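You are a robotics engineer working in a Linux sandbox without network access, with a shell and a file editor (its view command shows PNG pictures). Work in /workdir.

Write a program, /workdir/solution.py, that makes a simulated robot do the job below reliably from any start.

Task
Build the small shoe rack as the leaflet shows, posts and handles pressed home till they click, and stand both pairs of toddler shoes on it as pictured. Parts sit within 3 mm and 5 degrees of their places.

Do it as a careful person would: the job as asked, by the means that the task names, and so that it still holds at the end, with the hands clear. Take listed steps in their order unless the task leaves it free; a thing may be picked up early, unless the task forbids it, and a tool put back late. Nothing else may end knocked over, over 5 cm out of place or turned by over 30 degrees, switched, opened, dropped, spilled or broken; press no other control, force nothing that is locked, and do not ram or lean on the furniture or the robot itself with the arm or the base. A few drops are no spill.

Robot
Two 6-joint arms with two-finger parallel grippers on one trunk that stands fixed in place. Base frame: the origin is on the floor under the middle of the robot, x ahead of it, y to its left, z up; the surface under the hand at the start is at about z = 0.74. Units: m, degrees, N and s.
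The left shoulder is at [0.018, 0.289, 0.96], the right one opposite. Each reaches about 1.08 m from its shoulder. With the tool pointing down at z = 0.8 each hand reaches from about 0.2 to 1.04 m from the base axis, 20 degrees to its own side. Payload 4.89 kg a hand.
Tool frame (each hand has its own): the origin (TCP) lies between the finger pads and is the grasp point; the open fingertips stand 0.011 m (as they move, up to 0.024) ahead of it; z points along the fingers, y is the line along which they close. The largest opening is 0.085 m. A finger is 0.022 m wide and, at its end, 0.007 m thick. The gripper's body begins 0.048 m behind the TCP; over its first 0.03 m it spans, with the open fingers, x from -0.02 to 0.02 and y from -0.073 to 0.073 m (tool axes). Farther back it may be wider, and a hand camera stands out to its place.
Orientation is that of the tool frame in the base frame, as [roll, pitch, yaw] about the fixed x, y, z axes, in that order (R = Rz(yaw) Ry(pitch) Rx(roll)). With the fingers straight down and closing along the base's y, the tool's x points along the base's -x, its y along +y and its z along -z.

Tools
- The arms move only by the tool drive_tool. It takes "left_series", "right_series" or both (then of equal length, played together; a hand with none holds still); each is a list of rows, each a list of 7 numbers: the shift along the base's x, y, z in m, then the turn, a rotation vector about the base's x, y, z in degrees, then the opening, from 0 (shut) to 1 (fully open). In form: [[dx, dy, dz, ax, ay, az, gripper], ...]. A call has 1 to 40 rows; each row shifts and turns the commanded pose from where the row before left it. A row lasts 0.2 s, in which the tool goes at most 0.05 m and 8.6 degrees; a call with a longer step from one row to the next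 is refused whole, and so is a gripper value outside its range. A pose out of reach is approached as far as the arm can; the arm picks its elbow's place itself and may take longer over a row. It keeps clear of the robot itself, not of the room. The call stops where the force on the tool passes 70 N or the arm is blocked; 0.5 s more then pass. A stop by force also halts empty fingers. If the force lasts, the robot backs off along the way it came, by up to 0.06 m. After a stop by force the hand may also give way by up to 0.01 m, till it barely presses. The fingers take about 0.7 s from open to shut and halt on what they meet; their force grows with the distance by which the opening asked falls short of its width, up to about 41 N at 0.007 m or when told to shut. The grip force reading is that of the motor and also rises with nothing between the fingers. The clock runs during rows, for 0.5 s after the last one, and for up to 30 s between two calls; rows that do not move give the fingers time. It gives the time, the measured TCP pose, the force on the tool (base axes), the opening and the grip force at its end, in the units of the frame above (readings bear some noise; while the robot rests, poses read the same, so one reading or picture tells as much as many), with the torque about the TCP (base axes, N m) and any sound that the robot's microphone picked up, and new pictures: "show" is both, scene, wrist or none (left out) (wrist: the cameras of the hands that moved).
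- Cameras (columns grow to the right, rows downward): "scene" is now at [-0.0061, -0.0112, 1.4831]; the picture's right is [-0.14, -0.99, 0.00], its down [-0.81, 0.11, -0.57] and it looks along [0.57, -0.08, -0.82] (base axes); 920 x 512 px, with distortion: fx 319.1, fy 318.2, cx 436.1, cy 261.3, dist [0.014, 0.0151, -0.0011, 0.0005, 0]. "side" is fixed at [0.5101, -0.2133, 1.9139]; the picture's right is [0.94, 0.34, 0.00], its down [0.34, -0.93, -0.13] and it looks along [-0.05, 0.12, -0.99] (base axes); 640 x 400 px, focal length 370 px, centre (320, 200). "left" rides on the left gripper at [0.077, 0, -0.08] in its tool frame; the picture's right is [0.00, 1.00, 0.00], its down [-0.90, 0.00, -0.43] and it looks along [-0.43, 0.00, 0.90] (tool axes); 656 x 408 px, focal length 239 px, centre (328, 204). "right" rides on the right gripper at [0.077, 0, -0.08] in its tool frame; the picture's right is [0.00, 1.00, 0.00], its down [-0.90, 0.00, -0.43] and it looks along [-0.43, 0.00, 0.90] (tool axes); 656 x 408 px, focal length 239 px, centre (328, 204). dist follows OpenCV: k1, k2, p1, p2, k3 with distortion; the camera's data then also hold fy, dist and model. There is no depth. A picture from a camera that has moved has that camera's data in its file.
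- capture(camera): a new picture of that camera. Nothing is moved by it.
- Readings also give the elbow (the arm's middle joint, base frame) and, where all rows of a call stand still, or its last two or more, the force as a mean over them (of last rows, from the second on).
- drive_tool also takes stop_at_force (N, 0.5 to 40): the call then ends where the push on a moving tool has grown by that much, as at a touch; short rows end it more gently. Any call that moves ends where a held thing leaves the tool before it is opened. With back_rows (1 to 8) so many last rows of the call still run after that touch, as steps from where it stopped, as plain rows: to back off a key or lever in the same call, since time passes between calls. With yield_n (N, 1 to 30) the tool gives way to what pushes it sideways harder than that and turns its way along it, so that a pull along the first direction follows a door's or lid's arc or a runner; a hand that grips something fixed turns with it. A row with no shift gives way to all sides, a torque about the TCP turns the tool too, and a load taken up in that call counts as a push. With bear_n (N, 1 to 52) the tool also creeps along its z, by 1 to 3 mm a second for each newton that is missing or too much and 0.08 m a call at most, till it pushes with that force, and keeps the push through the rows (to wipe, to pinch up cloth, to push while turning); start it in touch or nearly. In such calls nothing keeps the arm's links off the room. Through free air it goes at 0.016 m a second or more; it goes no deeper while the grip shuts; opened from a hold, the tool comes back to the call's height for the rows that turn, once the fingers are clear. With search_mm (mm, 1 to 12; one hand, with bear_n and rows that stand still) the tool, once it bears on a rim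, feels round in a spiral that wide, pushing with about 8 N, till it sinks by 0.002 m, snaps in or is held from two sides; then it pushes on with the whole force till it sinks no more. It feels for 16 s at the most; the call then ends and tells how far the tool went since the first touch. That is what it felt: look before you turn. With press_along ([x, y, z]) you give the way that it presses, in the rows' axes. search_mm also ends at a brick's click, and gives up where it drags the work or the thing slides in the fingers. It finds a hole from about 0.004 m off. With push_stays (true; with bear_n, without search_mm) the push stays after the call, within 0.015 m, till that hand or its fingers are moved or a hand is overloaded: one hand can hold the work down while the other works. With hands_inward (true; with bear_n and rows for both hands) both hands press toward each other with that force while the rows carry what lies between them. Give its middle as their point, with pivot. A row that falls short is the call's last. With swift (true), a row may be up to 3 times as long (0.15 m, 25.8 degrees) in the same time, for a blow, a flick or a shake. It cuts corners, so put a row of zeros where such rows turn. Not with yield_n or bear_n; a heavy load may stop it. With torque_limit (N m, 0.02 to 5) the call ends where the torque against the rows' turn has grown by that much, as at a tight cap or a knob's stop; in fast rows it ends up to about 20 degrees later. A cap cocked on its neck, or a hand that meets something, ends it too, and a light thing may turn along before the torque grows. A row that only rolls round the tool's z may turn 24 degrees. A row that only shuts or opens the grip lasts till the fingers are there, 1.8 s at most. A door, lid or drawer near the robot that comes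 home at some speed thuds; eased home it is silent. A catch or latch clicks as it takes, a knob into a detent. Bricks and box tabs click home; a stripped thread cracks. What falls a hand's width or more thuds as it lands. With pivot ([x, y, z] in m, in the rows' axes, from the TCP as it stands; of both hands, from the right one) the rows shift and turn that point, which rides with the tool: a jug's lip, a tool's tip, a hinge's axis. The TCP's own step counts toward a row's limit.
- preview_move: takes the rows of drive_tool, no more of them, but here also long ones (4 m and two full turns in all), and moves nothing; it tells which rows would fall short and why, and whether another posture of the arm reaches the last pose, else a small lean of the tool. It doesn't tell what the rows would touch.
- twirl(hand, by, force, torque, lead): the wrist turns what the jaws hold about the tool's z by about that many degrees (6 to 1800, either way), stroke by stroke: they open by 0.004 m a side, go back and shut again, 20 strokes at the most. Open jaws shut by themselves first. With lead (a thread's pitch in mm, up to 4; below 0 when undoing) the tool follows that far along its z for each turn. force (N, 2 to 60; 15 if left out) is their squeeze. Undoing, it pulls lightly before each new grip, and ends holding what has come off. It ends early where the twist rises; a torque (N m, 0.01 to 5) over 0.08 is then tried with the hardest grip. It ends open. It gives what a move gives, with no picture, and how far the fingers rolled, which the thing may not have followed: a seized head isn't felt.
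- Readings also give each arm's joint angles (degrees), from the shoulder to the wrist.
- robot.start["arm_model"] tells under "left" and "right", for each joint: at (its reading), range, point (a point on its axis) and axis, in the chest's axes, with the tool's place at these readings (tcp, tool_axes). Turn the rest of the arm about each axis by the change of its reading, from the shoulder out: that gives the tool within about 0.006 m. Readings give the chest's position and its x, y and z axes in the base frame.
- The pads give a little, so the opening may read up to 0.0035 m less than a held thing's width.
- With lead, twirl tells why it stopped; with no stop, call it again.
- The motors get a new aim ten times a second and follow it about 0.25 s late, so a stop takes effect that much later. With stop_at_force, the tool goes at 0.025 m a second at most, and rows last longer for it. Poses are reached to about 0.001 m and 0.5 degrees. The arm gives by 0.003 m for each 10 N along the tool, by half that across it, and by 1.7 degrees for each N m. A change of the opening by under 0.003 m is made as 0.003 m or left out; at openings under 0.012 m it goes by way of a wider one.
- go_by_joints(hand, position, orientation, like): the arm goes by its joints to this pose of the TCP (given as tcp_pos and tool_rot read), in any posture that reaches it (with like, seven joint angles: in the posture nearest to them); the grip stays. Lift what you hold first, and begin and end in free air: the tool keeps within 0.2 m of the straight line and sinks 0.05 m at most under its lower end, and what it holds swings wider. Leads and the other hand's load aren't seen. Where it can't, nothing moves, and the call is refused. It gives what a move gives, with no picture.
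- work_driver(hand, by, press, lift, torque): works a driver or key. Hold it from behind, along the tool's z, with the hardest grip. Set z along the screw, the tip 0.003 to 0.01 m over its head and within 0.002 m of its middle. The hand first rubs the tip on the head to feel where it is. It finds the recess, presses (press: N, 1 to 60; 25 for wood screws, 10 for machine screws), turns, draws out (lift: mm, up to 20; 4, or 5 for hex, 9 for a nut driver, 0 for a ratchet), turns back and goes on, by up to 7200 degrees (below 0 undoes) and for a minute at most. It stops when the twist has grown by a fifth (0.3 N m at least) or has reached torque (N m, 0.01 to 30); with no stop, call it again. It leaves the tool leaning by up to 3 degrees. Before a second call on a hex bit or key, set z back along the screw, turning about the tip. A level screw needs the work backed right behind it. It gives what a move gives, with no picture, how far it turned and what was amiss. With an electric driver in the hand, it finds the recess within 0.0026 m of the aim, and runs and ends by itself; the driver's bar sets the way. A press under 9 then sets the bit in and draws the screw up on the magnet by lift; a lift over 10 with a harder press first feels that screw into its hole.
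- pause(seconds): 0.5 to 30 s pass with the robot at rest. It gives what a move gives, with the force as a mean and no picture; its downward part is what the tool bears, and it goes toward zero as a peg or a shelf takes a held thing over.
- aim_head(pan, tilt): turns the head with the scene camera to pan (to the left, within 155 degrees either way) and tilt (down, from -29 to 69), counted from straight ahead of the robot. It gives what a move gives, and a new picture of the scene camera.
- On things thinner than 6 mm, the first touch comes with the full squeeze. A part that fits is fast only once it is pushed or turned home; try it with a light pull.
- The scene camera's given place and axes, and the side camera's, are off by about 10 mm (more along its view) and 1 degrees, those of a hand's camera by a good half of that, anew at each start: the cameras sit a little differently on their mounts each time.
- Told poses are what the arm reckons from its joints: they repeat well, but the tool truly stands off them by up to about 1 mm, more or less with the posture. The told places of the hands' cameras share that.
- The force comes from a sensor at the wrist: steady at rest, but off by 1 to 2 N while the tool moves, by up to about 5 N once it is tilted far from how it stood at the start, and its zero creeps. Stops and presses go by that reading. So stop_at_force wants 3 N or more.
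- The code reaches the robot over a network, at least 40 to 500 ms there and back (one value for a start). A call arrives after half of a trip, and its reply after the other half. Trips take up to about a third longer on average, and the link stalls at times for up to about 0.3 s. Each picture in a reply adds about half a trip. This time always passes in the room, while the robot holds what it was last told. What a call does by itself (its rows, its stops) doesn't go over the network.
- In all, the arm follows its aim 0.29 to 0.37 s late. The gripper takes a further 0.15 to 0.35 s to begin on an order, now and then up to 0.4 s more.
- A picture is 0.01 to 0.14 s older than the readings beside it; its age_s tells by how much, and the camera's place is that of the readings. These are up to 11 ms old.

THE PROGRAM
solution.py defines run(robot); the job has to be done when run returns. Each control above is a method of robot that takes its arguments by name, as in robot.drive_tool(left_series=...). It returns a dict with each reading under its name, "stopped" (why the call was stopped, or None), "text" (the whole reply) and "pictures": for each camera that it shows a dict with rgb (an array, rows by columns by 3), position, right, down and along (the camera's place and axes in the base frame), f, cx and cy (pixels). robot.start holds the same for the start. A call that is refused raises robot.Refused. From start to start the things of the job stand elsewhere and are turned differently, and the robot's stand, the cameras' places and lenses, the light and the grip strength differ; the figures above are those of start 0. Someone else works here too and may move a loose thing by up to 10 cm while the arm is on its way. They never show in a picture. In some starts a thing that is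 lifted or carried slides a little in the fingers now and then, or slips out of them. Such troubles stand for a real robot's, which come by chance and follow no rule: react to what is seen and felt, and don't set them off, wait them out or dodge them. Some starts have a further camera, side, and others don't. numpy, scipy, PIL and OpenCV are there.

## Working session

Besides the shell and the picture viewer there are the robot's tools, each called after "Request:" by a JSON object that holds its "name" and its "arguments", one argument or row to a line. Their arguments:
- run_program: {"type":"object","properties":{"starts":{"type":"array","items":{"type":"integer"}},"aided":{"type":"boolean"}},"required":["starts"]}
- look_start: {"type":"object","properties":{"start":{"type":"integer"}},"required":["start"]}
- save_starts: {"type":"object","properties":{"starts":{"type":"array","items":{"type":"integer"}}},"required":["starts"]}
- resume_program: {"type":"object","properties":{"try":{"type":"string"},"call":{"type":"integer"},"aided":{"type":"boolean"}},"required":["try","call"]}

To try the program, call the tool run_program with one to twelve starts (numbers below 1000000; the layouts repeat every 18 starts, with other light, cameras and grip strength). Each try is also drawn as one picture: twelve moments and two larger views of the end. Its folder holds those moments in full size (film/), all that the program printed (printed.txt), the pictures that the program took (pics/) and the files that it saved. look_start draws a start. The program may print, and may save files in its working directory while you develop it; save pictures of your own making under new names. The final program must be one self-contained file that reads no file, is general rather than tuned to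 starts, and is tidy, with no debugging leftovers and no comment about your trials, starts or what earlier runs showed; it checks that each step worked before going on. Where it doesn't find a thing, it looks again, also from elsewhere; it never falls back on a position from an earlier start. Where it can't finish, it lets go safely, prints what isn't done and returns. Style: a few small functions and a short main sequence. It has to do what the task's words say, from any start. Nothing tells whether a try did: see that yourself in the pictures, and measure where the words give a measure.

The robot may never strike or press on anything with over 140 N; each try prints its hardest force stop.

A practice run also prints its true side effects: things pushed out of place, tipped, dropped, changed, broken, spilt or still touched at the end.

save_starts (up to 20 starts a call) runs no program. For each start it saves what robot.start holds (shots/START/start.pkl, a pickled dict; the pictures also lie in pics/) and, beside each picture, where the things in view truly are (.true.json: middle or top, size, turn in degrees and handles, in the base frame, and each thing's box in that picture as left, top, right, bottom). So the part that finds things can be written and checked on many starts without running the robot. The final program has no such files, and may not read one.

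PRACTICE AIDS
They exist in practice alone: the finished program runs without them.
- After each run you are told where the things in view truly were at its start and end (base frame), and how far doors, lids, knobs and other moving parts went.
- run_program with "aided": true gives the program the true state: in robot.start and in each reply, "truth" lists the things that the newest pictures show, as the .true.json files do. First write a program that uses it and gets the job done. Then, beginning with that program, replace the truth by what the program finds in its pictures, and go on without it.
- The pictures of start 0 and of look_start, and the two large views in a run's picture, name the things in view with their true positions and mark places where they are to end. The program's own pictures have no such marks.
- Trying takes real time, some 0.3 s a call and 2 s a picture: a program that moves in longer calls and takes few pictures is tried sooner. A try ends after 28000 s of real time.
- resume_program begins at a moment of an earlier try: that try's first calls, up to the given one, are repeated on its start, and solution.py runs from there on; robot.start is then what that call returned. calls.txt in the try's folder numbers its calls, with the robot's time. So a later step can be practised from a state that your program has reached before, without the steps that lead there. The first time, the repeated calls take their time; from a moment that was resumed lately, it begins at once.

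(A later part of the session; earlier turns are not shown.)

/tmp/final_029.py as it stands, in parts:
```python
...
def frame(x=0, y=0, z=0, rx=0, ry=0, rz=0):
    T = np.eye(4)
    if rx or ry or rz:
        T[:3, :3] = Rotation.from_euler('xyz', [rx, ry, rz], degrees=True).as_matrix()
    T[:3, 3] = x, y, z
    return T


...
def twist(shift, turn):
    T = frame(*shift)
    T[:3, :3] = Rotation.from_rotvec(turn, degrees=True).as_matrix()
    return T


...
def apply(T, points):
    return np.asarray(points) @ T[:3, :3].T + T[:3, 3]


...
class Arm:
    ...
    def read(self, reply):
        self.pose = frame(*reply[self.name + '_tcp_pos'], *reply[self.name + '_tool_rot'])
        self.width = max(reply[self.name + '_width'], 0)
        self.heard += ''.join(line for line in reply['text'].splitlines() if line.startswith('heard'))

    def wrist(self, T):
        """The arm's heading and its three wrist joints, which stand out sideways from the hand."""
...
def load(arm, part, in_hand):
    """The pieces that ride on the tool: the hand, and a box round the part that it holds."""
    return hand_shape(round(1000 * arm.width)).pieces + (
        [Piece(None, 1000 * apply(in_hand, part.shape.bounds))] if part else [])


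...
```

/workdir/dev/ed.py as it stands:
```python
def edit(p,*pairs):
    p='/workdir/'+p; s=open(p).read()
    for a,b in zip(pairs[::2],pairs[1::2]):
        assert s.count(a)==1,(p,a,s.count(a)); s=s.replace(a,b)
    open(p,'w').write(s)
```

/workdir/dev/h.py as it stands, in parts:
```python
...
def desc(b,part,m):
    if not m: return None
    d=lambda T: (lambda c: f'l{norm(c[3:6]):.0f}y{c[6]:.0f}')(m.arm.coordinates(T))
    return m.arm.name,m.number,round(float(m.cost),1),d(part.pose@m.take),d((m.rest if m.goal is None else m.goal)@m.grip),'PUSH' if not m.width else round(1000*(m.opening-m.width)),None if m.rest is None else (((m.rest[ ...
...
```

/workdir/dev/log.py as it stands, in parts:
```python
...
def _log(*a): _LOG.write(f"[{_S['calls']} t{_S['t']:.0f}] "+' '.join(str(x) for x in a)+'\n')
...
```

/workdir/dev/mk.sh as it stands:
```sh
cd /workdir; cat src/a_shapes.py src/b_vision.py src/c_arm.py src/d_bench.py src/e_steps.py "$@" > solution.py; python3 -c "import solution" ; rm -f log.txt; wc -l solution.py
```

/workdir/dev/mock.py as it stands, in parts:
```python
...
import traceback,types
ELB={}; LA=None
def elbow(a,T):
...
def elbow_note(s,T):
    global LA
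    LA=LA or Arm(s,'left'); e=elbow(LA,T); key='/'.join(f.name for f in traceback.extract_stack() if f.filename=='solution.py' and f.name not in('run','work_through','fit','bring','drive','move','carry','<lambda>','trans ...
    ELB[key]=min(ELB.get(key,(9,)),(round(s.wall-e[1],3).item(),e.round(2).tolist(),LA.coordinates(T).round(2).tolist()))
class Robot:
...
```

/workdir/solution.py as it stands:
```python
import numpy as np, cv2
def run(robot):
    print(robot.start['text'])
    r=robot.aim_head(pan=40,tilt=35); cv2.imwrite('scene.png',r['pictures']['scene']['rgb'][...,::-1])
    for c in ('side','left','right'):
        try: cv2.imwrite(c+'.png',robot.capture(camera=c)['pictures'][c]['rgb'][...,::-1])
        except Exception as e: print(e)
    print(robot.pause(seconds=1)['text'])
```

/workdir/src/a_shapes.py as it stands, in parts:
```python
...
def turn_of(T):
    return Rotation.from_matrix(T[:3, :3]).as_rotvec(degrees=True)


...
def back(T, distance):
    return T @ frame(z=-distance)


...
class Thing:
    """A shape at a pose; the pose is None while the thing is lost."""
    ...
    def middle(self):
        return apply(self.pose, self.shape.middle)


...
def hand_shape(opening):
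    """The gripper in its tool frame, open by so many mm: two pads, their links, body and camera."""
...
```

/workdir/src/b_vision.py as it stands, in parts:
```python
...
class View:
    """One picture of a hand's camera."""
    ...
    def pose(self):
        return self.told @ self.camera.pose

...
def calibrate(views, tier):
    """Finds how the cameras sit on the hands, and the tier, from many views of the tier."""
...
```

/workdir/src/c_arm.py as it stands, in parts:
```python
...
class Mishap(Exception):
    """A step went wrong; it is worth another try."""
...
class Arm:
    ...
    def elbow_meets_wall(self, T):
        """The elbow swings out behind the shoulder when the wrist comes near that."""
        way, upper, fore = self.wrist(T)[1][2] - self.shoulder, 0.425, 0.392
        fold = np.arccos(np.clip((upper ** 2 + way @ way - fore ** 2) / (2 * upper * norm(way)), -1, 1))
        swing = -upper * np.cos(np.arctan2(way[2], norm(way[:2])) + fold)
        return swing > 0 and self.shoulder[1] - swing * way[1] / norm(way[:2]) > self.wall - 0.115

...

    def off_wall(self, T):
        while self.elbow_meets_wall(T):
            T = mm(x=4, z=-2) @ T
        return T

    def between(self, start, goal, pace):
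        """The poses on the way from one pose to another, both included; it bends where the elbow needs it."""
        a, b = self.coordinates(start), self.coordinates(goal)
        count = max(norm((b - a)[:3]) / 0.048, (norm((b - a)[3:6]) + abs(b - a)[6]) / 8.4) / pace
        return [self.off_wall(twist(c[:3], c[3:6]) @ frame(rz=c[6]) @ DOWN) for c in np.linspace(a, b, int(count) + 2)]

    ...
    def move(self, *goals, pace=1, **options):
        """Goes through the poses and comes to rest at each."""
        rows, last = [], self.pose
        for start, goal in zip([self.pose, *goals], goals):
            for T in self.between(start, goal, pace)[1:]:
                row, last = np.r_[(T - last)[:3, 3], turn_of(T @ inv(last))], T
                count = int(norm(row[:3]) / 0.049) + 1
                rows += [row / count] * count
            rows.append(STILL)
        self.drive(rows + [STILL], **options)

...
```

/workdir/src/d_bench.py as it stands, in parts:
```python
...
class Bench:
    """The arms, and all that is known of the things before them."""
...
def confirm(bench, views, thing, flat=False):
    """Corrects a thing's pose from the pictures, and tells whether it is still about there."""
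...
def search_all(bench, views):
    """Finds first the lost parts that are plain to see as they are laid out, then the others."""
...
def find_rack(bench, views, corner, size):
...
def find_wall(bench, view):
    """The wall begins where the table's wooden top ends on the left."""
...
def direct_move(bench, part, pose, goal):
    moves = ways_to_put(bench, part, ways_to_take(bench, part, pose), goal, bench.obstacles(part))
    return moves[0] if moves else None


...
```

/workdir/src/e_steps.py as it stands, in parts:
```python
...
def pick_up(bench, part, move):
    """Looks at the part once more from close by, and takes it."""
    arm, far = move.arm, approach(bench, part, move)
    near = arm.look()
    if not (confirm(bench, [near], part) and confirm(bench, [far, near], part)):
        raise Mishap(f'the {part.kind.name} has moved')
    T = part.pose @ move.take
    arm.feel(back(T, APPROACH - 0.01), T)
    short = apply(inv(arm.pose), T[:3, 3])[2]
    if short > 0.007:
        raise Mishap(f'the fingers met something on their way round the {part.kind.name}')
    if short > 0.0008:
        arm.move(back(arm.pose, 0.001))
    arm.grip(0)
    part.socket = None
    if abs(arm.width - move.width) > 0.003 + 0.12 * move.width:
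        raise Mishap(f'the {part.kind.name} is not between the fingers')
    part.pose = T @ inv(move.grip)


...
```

```bash
cd /workdir; cp /tmp/final_029.py solution.py; python - <<'E'
import cv2,numpy as np
d='/workdir/runs/030_start117/'
a=cv2.imread(d+'scene.png'); b=cv2.imread(d+'side.png')
W=np.zeros((768+ (600 if b is not None else 0),1380,3),np.uint8); W[:768]=cv2.resize(a,None,fx=1.5,fy=1.5)
if b is not None: W[768:,:960]=cv2.resize(b,None,fx=1.5,fy=1.5)
cv2.imwrite('/workdir/v/a.png',np.clip(W*1.3,0,255).astype(np.uint8))
E
cat > /tmp/q5.py <<'E'
exec(open('/workdir/dev/h.py').read())
import types
np.set_printoptions(precision=3)
st=pickle.load(open('/workdir/shots/0/start.pkl','rb')); a=Arm(types.SimpleNamespace(start=st),'left'); M=st['arm_model']['left']
for k in M: print(k,M[k])
def fk(q):
    T=np.eye(4); out=[]
    for p,ax,at,x in zip(M['point'],M['axis'],M['at'],q):
        out.append((apply(T,p)+st['chest position'],T[:3,:3]@ax)); T=T@frame(*p)@twist((0,0,0),np.multiply(ax,x-at))@frame(*-np.array(p))
    return out,apply(T,M['tcp'])+st['chest position']
o,t=fk([-17.1, 28.1, 0.0, 102.1, 128.1, 87.4, -39.8])
for x in o: print(x)
print(t); T=frame(0.6674, 0.4558, 0.837,-176.8, 0.1, 157.4); print(a.wrist(T),a.shoulder)
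E
python /tmp/q5.py; grep -h wall runs/0{19,25,28}_start*/log.txt | grep "^\[3[0-9]" | awk '{printf "%s ", $4}'
```

```text
at [17.77, 8.6, 0.0, 86.48, 95.08, 89.98, 17.76]
range [[-170.0, 170.0], [-95.0, 112.0], [0.0, 0.0], [2.0, 164.0], [-66.0, 273.0], [-170.0, 170.0], [-175.0, 175.0]]
point [[0.06, 0.42, 0.0], [0.0179, 0.2886, 0.0], [0.0179, 0.2886, 0.0], [0.1184, 0.3939, 0.4202], [0.4902, 0.2747, 0.3855], [0.4514, 0.1538, 0.3855], [0.5467, 0.1232, 0.2855]]
axis [[0.0, 0.0, -1.0], [0.3053, 0.9523, 0.0], [0.0, 0.0, 0.0], [0.3053, 0.9523, 0.0], [-0.3053, -0.9523, 0.0], [0.9523, -0.3053, 0.0001], [0.0, 0.0004, 1.0]]
slides [False, False, False, False, False, False, False]
tcp [0.5467, 0.1232, 0.1435]
tool_axes [[-1.0, 0.0002, 0.0], [0.0002, 1.0, -0.0004], [0.0, -0.0004, -1.0]]
(array([0.06, 0.42, 0.96]), array([ 0.,  0., -1.]))
(array([0.101, 0.288, 0.96 ]), array([-0.294,  0.956,  0.   ]))
(array([0.101, 0.288, 0.96 ]), array([0., 0., 0.]))
(array([0.254, 0.472, 1.335]), array([-0.294,  0.956, -0.   ]))
(array([0.54 , 0.56 , 1.082]), array([ 0.294, -0.956,  0.   ]))
(array([0.577, 0.439, 1.082]), array([ 0.955,  0.294, -0.037]))
(array([0.67 , 0.463, 0.978]), array([0.022, 0.054, 0.998]))
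[0.667 0.455 0.837]
(np.float64(17.111338931341454), array([[0.672, 0.468, 1.079],
       [0.577, 0.439, 1.082],
       [0.537, 0.567, 1.082]])) [0.06 0.42 0.96]
0.628 0.652 0.612 0.616 0.632 0.62 0.632 0.676 0.632 0.632 0.632 0.624 0.632 0.632 0.624 0.652 0.612 0.616 0.632 0.632 0.632 0.62 0.632 0.644 
```

View /workdir/v/a.png

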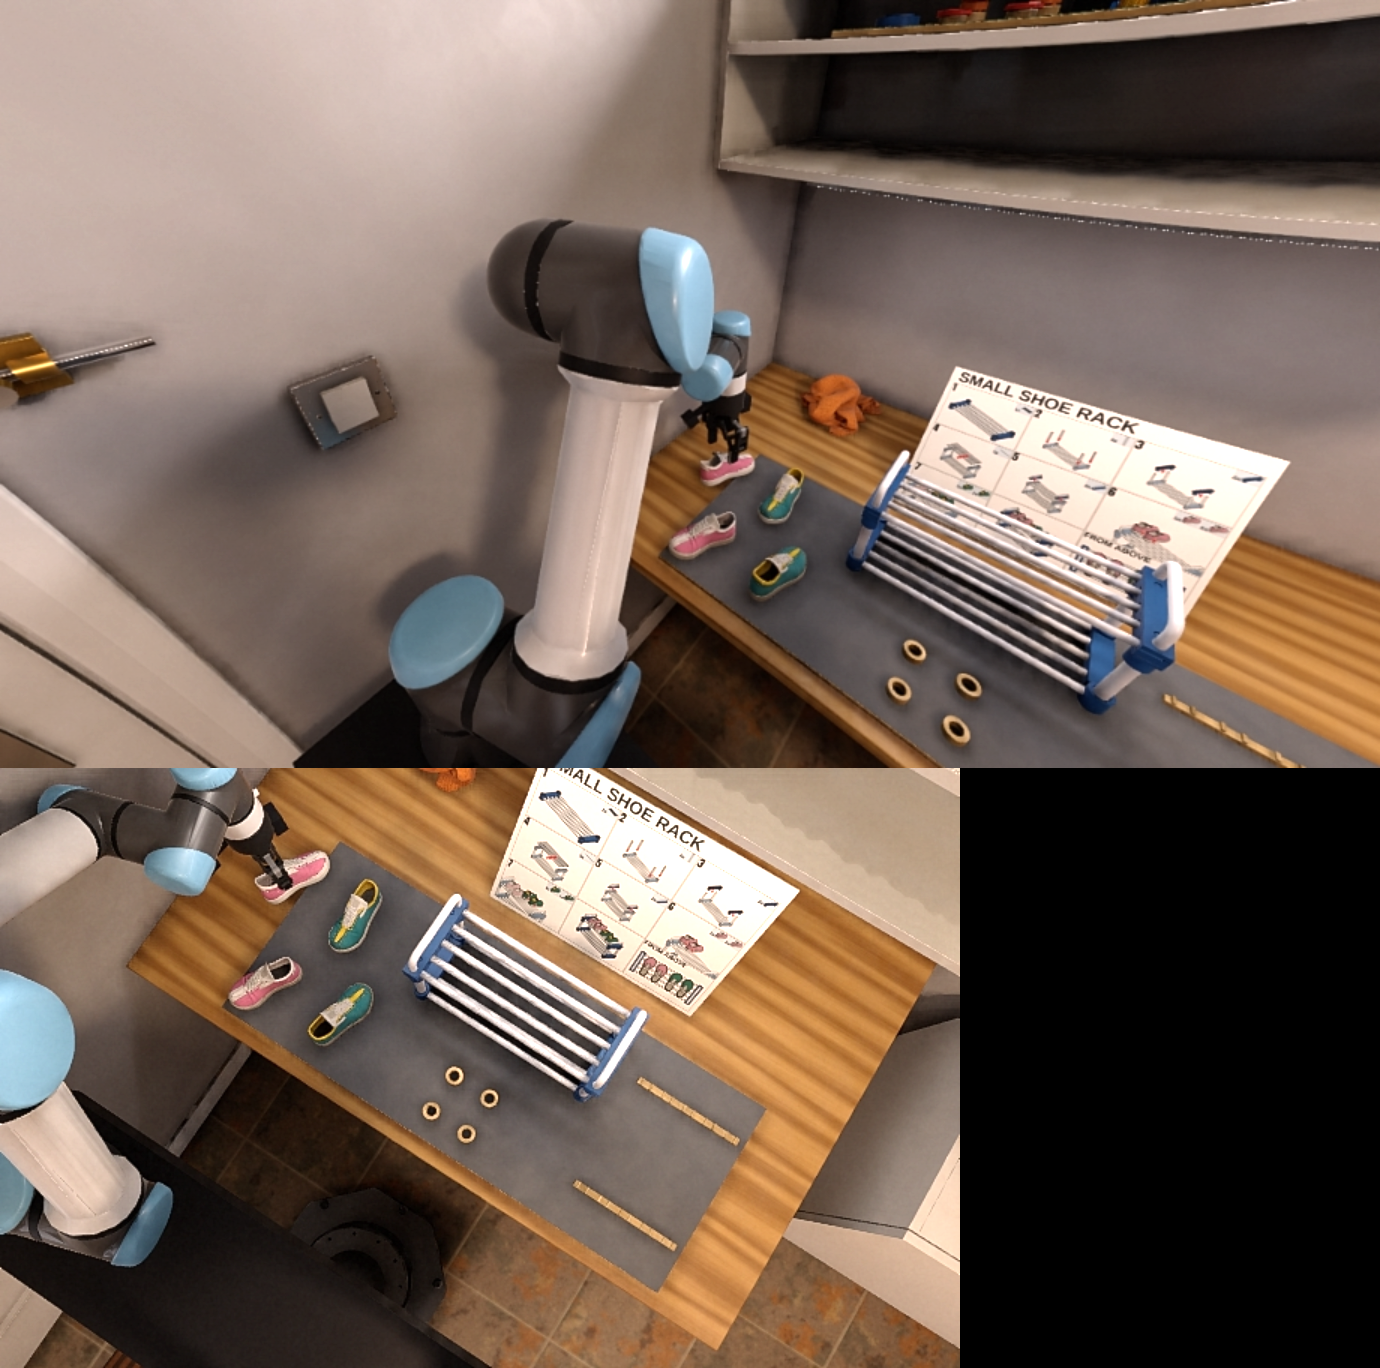

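```bash
cd /workdir; cat > /tmp/q6.py <<'E'
exec(open('/workdir/dev/h.py').read())
import types,json
np.set_printoptions(precision=3)
st=pickle.load(open('/workdir/shots/0/start.pkl','rb'))
def views_of(run,cams):
    out={}
    for f in sorted(glob.glob(f'/workdir/runs/{run}/pics/*.json')):
        n,h=os.path.basename(f)[:-5].split('_')
        if h not in cams or int(n)==0: continue
        d=json.load(open(f)); d['rgb']=cv2.imread(f[:-5]+'.png')[...,::-1]
        C=frame(.077,0,-.08); C[:3,:3]=Rotation.from_matrix(np.c_[(0,1,0),(-.9,0,-.43),(-.43,0,.9)]).as_matrix()
        P=frame(*d['position']); P[:3,:3]=Rotation.from_matrix(np.c_[d['right'],d['down'],d['along']]).as_matrix()
        out[int(n)]=(lambda d=d,h=h,T=P@inv(C),w=85: View(d,cams[h],Thing(hand_shape(w),T)))
    return out
b=Bench(types.SimpleNamespace(start=st)); cams={a.name:a.camera for a in b.arms}
V=views_of('029_start117',cams); ks=sorted(V)[:15]; vs=[V[k]() for k in ks]; print(ks)
print(find_rack(b,vs[:1],np.array([0.3,-0.4,0.745]),(150,200)),find_wall(b,vs[0]),b.wall)
calibrate(vs,b.rack); find_wall(b,vs[0]); print('wall',b.wall,b.origin)
ov=[vs[0]]+vs[9:]; p=[p for p in b.parts if p.kind is SHOES[0]][0]
search_all(b,ov); a=b.arms[0]
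def show(t): print(t,(p.middle()).round(3),Rotation.from_matrix(p.pose[:3,:3]).as_euler('xyz',degrees=True).round(1),'wrist to wall',m and round(b.wall-a.wrist(p.pose@m.take)[1][:,1].max(),3))
b.parts=[q for q in b.parts if q.kind.shoe]; m=direct_move(b,p,p.pose,b.rack.pose@PLACES[13][1]); print(desc(b,p,m)); show('plan')
far,near=V[265](),V[267](w=60)
confirm(b,[far],p); show('far'); confirm(b,[near],p); show('near'); confirm(b,[far,near],p); show('both')
E
OMP_NUM_THREADS=1 python /tmp/q6.py; grep -c -i -E "leant|blocked|hardest" runs/0{19,25,28}_start*/log.txt | grep -v ":0"
```

```text
[4, 6, 9, 11, 14, 18, 21, 23, 26, 29, 31, 34, 38, 40, 43]
True True 0.6342876389284358
wall 0.6185634704045219 [ 0.693 -0.025  0.751]
('left', 0, 0.8, 'l7y-21', 'l0y-0', 22, None)
plan [0.686 0.448 0.783] [ -2.8  -1.6 -20.9] wrist to wall 0.084
far [0.687 0.452 0.783] [-10.1  -2.1 -21.5] wrist to wall 0.056
near [0.688 0.455 0.782] [-14.8   0.  -22. ] wrist to wall 0.041
both [0.688 0.455 0.781] [-15.4  -0.5 -21.9] wrist to wall 0.038
```

```bash
cd /workdir; cat > /tmp/e1.py <<'E'
exec(open('/workdir/dev/ed.py').read())
edit('src/c_arm.py','''    def off_wall(self, T):
        while self.elbow_meets_wall(T):
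            T = mm(x=4, z=-2) @ T
        return T
''','''    def off_wall(self, T):
        """A tool pose moved out till the elbow clears the wall, and tilted till the wrist does."""
        while self.elbow_meets_wall(T):
            T = mm(x=4, z=-2) @ T
        tilted = (frame(*T[:3, 3], rx=tilt) @ frame(*-T[:3, 3]) @ T for tilt in range(40))
        return next((pose for pose in tilted if self.wrist(pose)[1][:, 1].max() < self.wall - 0.07), T)
''','''both included; it bends where the elbow needs it."""''','''both included; it bends away from the wall."""''',
'''                count = int(norm(row[:3]) / 0.049) + 1''','''                count = int(max(norm(row[:3]) / 0.049, norm(row[3:]) / 8.5)) + 1''')
edit('src/e_steps.py','''        raise Mishap(f'the {part.kind.name} has moved')
    T = part.pose @ move.take
''','''        raise Mishap(f'the {part.kind.name} has moved')
    T = arm.off_wall(part.pose @ move.take)
''')
E
python /tmp/e1.py; cat >> /tmp/q6.py <<'E'
T0=part=None; T=a.off_wall(p.pose@m.take); print('tilt back',turn_of(T@inv(p.pose@m.take)))
for s,g in ((far.hand.pose,back(p.pose@m.take,.05)),(a.off_wall(back(p.pose@m.take,.05)),back(T,.04)),(back(T,.04),T)):
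    P=a.between(s,g,.5); print([round(1000*(b.wall-a.wrist(X)[1][:,1].max())) for X in P],[round(norm(turn_of(Y@inv(X))),1) for X,Y in zip(P,P[1:])])
d=json.load(open(sorted(glob.glob('/workdir/runs/030_start117/pics/*scene.json'))[-1]))
K=np.array([[d['f'],0,d['cx']],[0,d.get('fy',d['f']),d['cy']],[0,0,1]])
for px in ((290,378),(372,356),(396,415),(323,448),(0,375),(155,343),(720,165),(300,760),(0,490)):
    u=cv2.undistortPoints(np.array([[np.array(px)/1.5]]),K,np.array(d['dist']))[0,0]; r=np.c_[d['right'],d['down'],d['along']]@np.r_[u,1]; e=np.array(d['position'])
    X=e+r*(b.wall-e[1])/r[1]; print(px,X,X-b.origin)
E
OMP_NUM_THREADS=1 python /tmp/q6.py | tail -14
```

```text
both [0.688 0.455 0.781] [-15.4  -0.5 -21.9] wrist to wall 0.038
tilt back [10. -0.  0.]
[81, 72, 73, 70, 71, 71] [np.float64(1.1), np.float64(2.0), np.float64(1.0), np.float64(2.0), np.float64(2.0)]
[71, 74] [np.float64(1.0)]
[74, 73, 72] [np.float64(0.0), np.float64(0.0)]
(290, 378) [0.068 0.619 1.242] [-0.625  0.644  0.49 ]
(372, 356) [0.146 0.619 1.232] [-0.546  0.644  0.481]
(396, 415) [0.147 0.619 1.146] [-0.546  0.644  0.395]
(323, 448) [0.064 0.619 1.148] [-0.629  0.644  0.396]
(0, 375) [-0.077  0.619  1.316] [-0.77   0.644  0.565]
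(155, 343) [-0.002  0.619  1.312] [-0.695  0.644  0.56 ]
(720, 165) [0.853 0.619 1.343] [0.16  0.644 0.592]
(300, 760) [-0.126  0.619  0.691] [-0.818  0.644 -0.06 ]
(0, 490) [-0.119  0.619  1.233] [-0.812  0.644  0.482]
```

```bash
cd /workdir; export OMP_NUM_THREADS=1; sh dev/mk.sh; python - <<'E'
s=open('/workdir/dev/mock.py').read()
if 'WR=' not in s:
    s=s.replace("ELB={}; LA=None","ELB={}; LA=None; WR=[]").replace("    ELB[key]=min(","    WR.append(round(s.wall-LA.wrist(T)[1][:,1].max(),3).item())\n    ELB[key]=min(")+"print('wrist',sorted(WR)[:60:6])\n"
    open('/workdir/dev/mock.py','w').write(s)
E
(python dev/mock.py 12 > /tmp/m12 2>&1 &); python dev/mock.py 15 2>&1 | grep -v "^    " | cut -c1-200;  sleep 20; grep -v "^    " /tmp/m12 | cut -c1-200
```

```text
1421 solution.py
[]
placed 17 of 17; sim 483 real 139
wrist [0.073, 0.073, 0.076, 0.076, 0.076, 0.077, 0.109, 0.116, 0.116, 0.116]
[]
placed 17 of 17; sim 462 real 138
wrist [0.08, 0.08, 0.084, 0.084, 0.088, 0.088, 0.09, 0.09, 0.091, 0.091]
```

```bash
cd /workdir; cat >> dev/log.py <<'E'
_dt=Arm.drive
def _drive(self,rows,**o):
    try: return _dt(self,rows,**o)
    finally:
        g=self.wall-self.wrist(self.pose)[1][:,1].max()
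        if g<0.078: _log('   WRIST',round(1000*g))
Arm.drive=_drive
E
sh dev/mk.sh dev/log.py; rm -rf src_031; cp -r src src_031
```

```text
1496 solution.py
```

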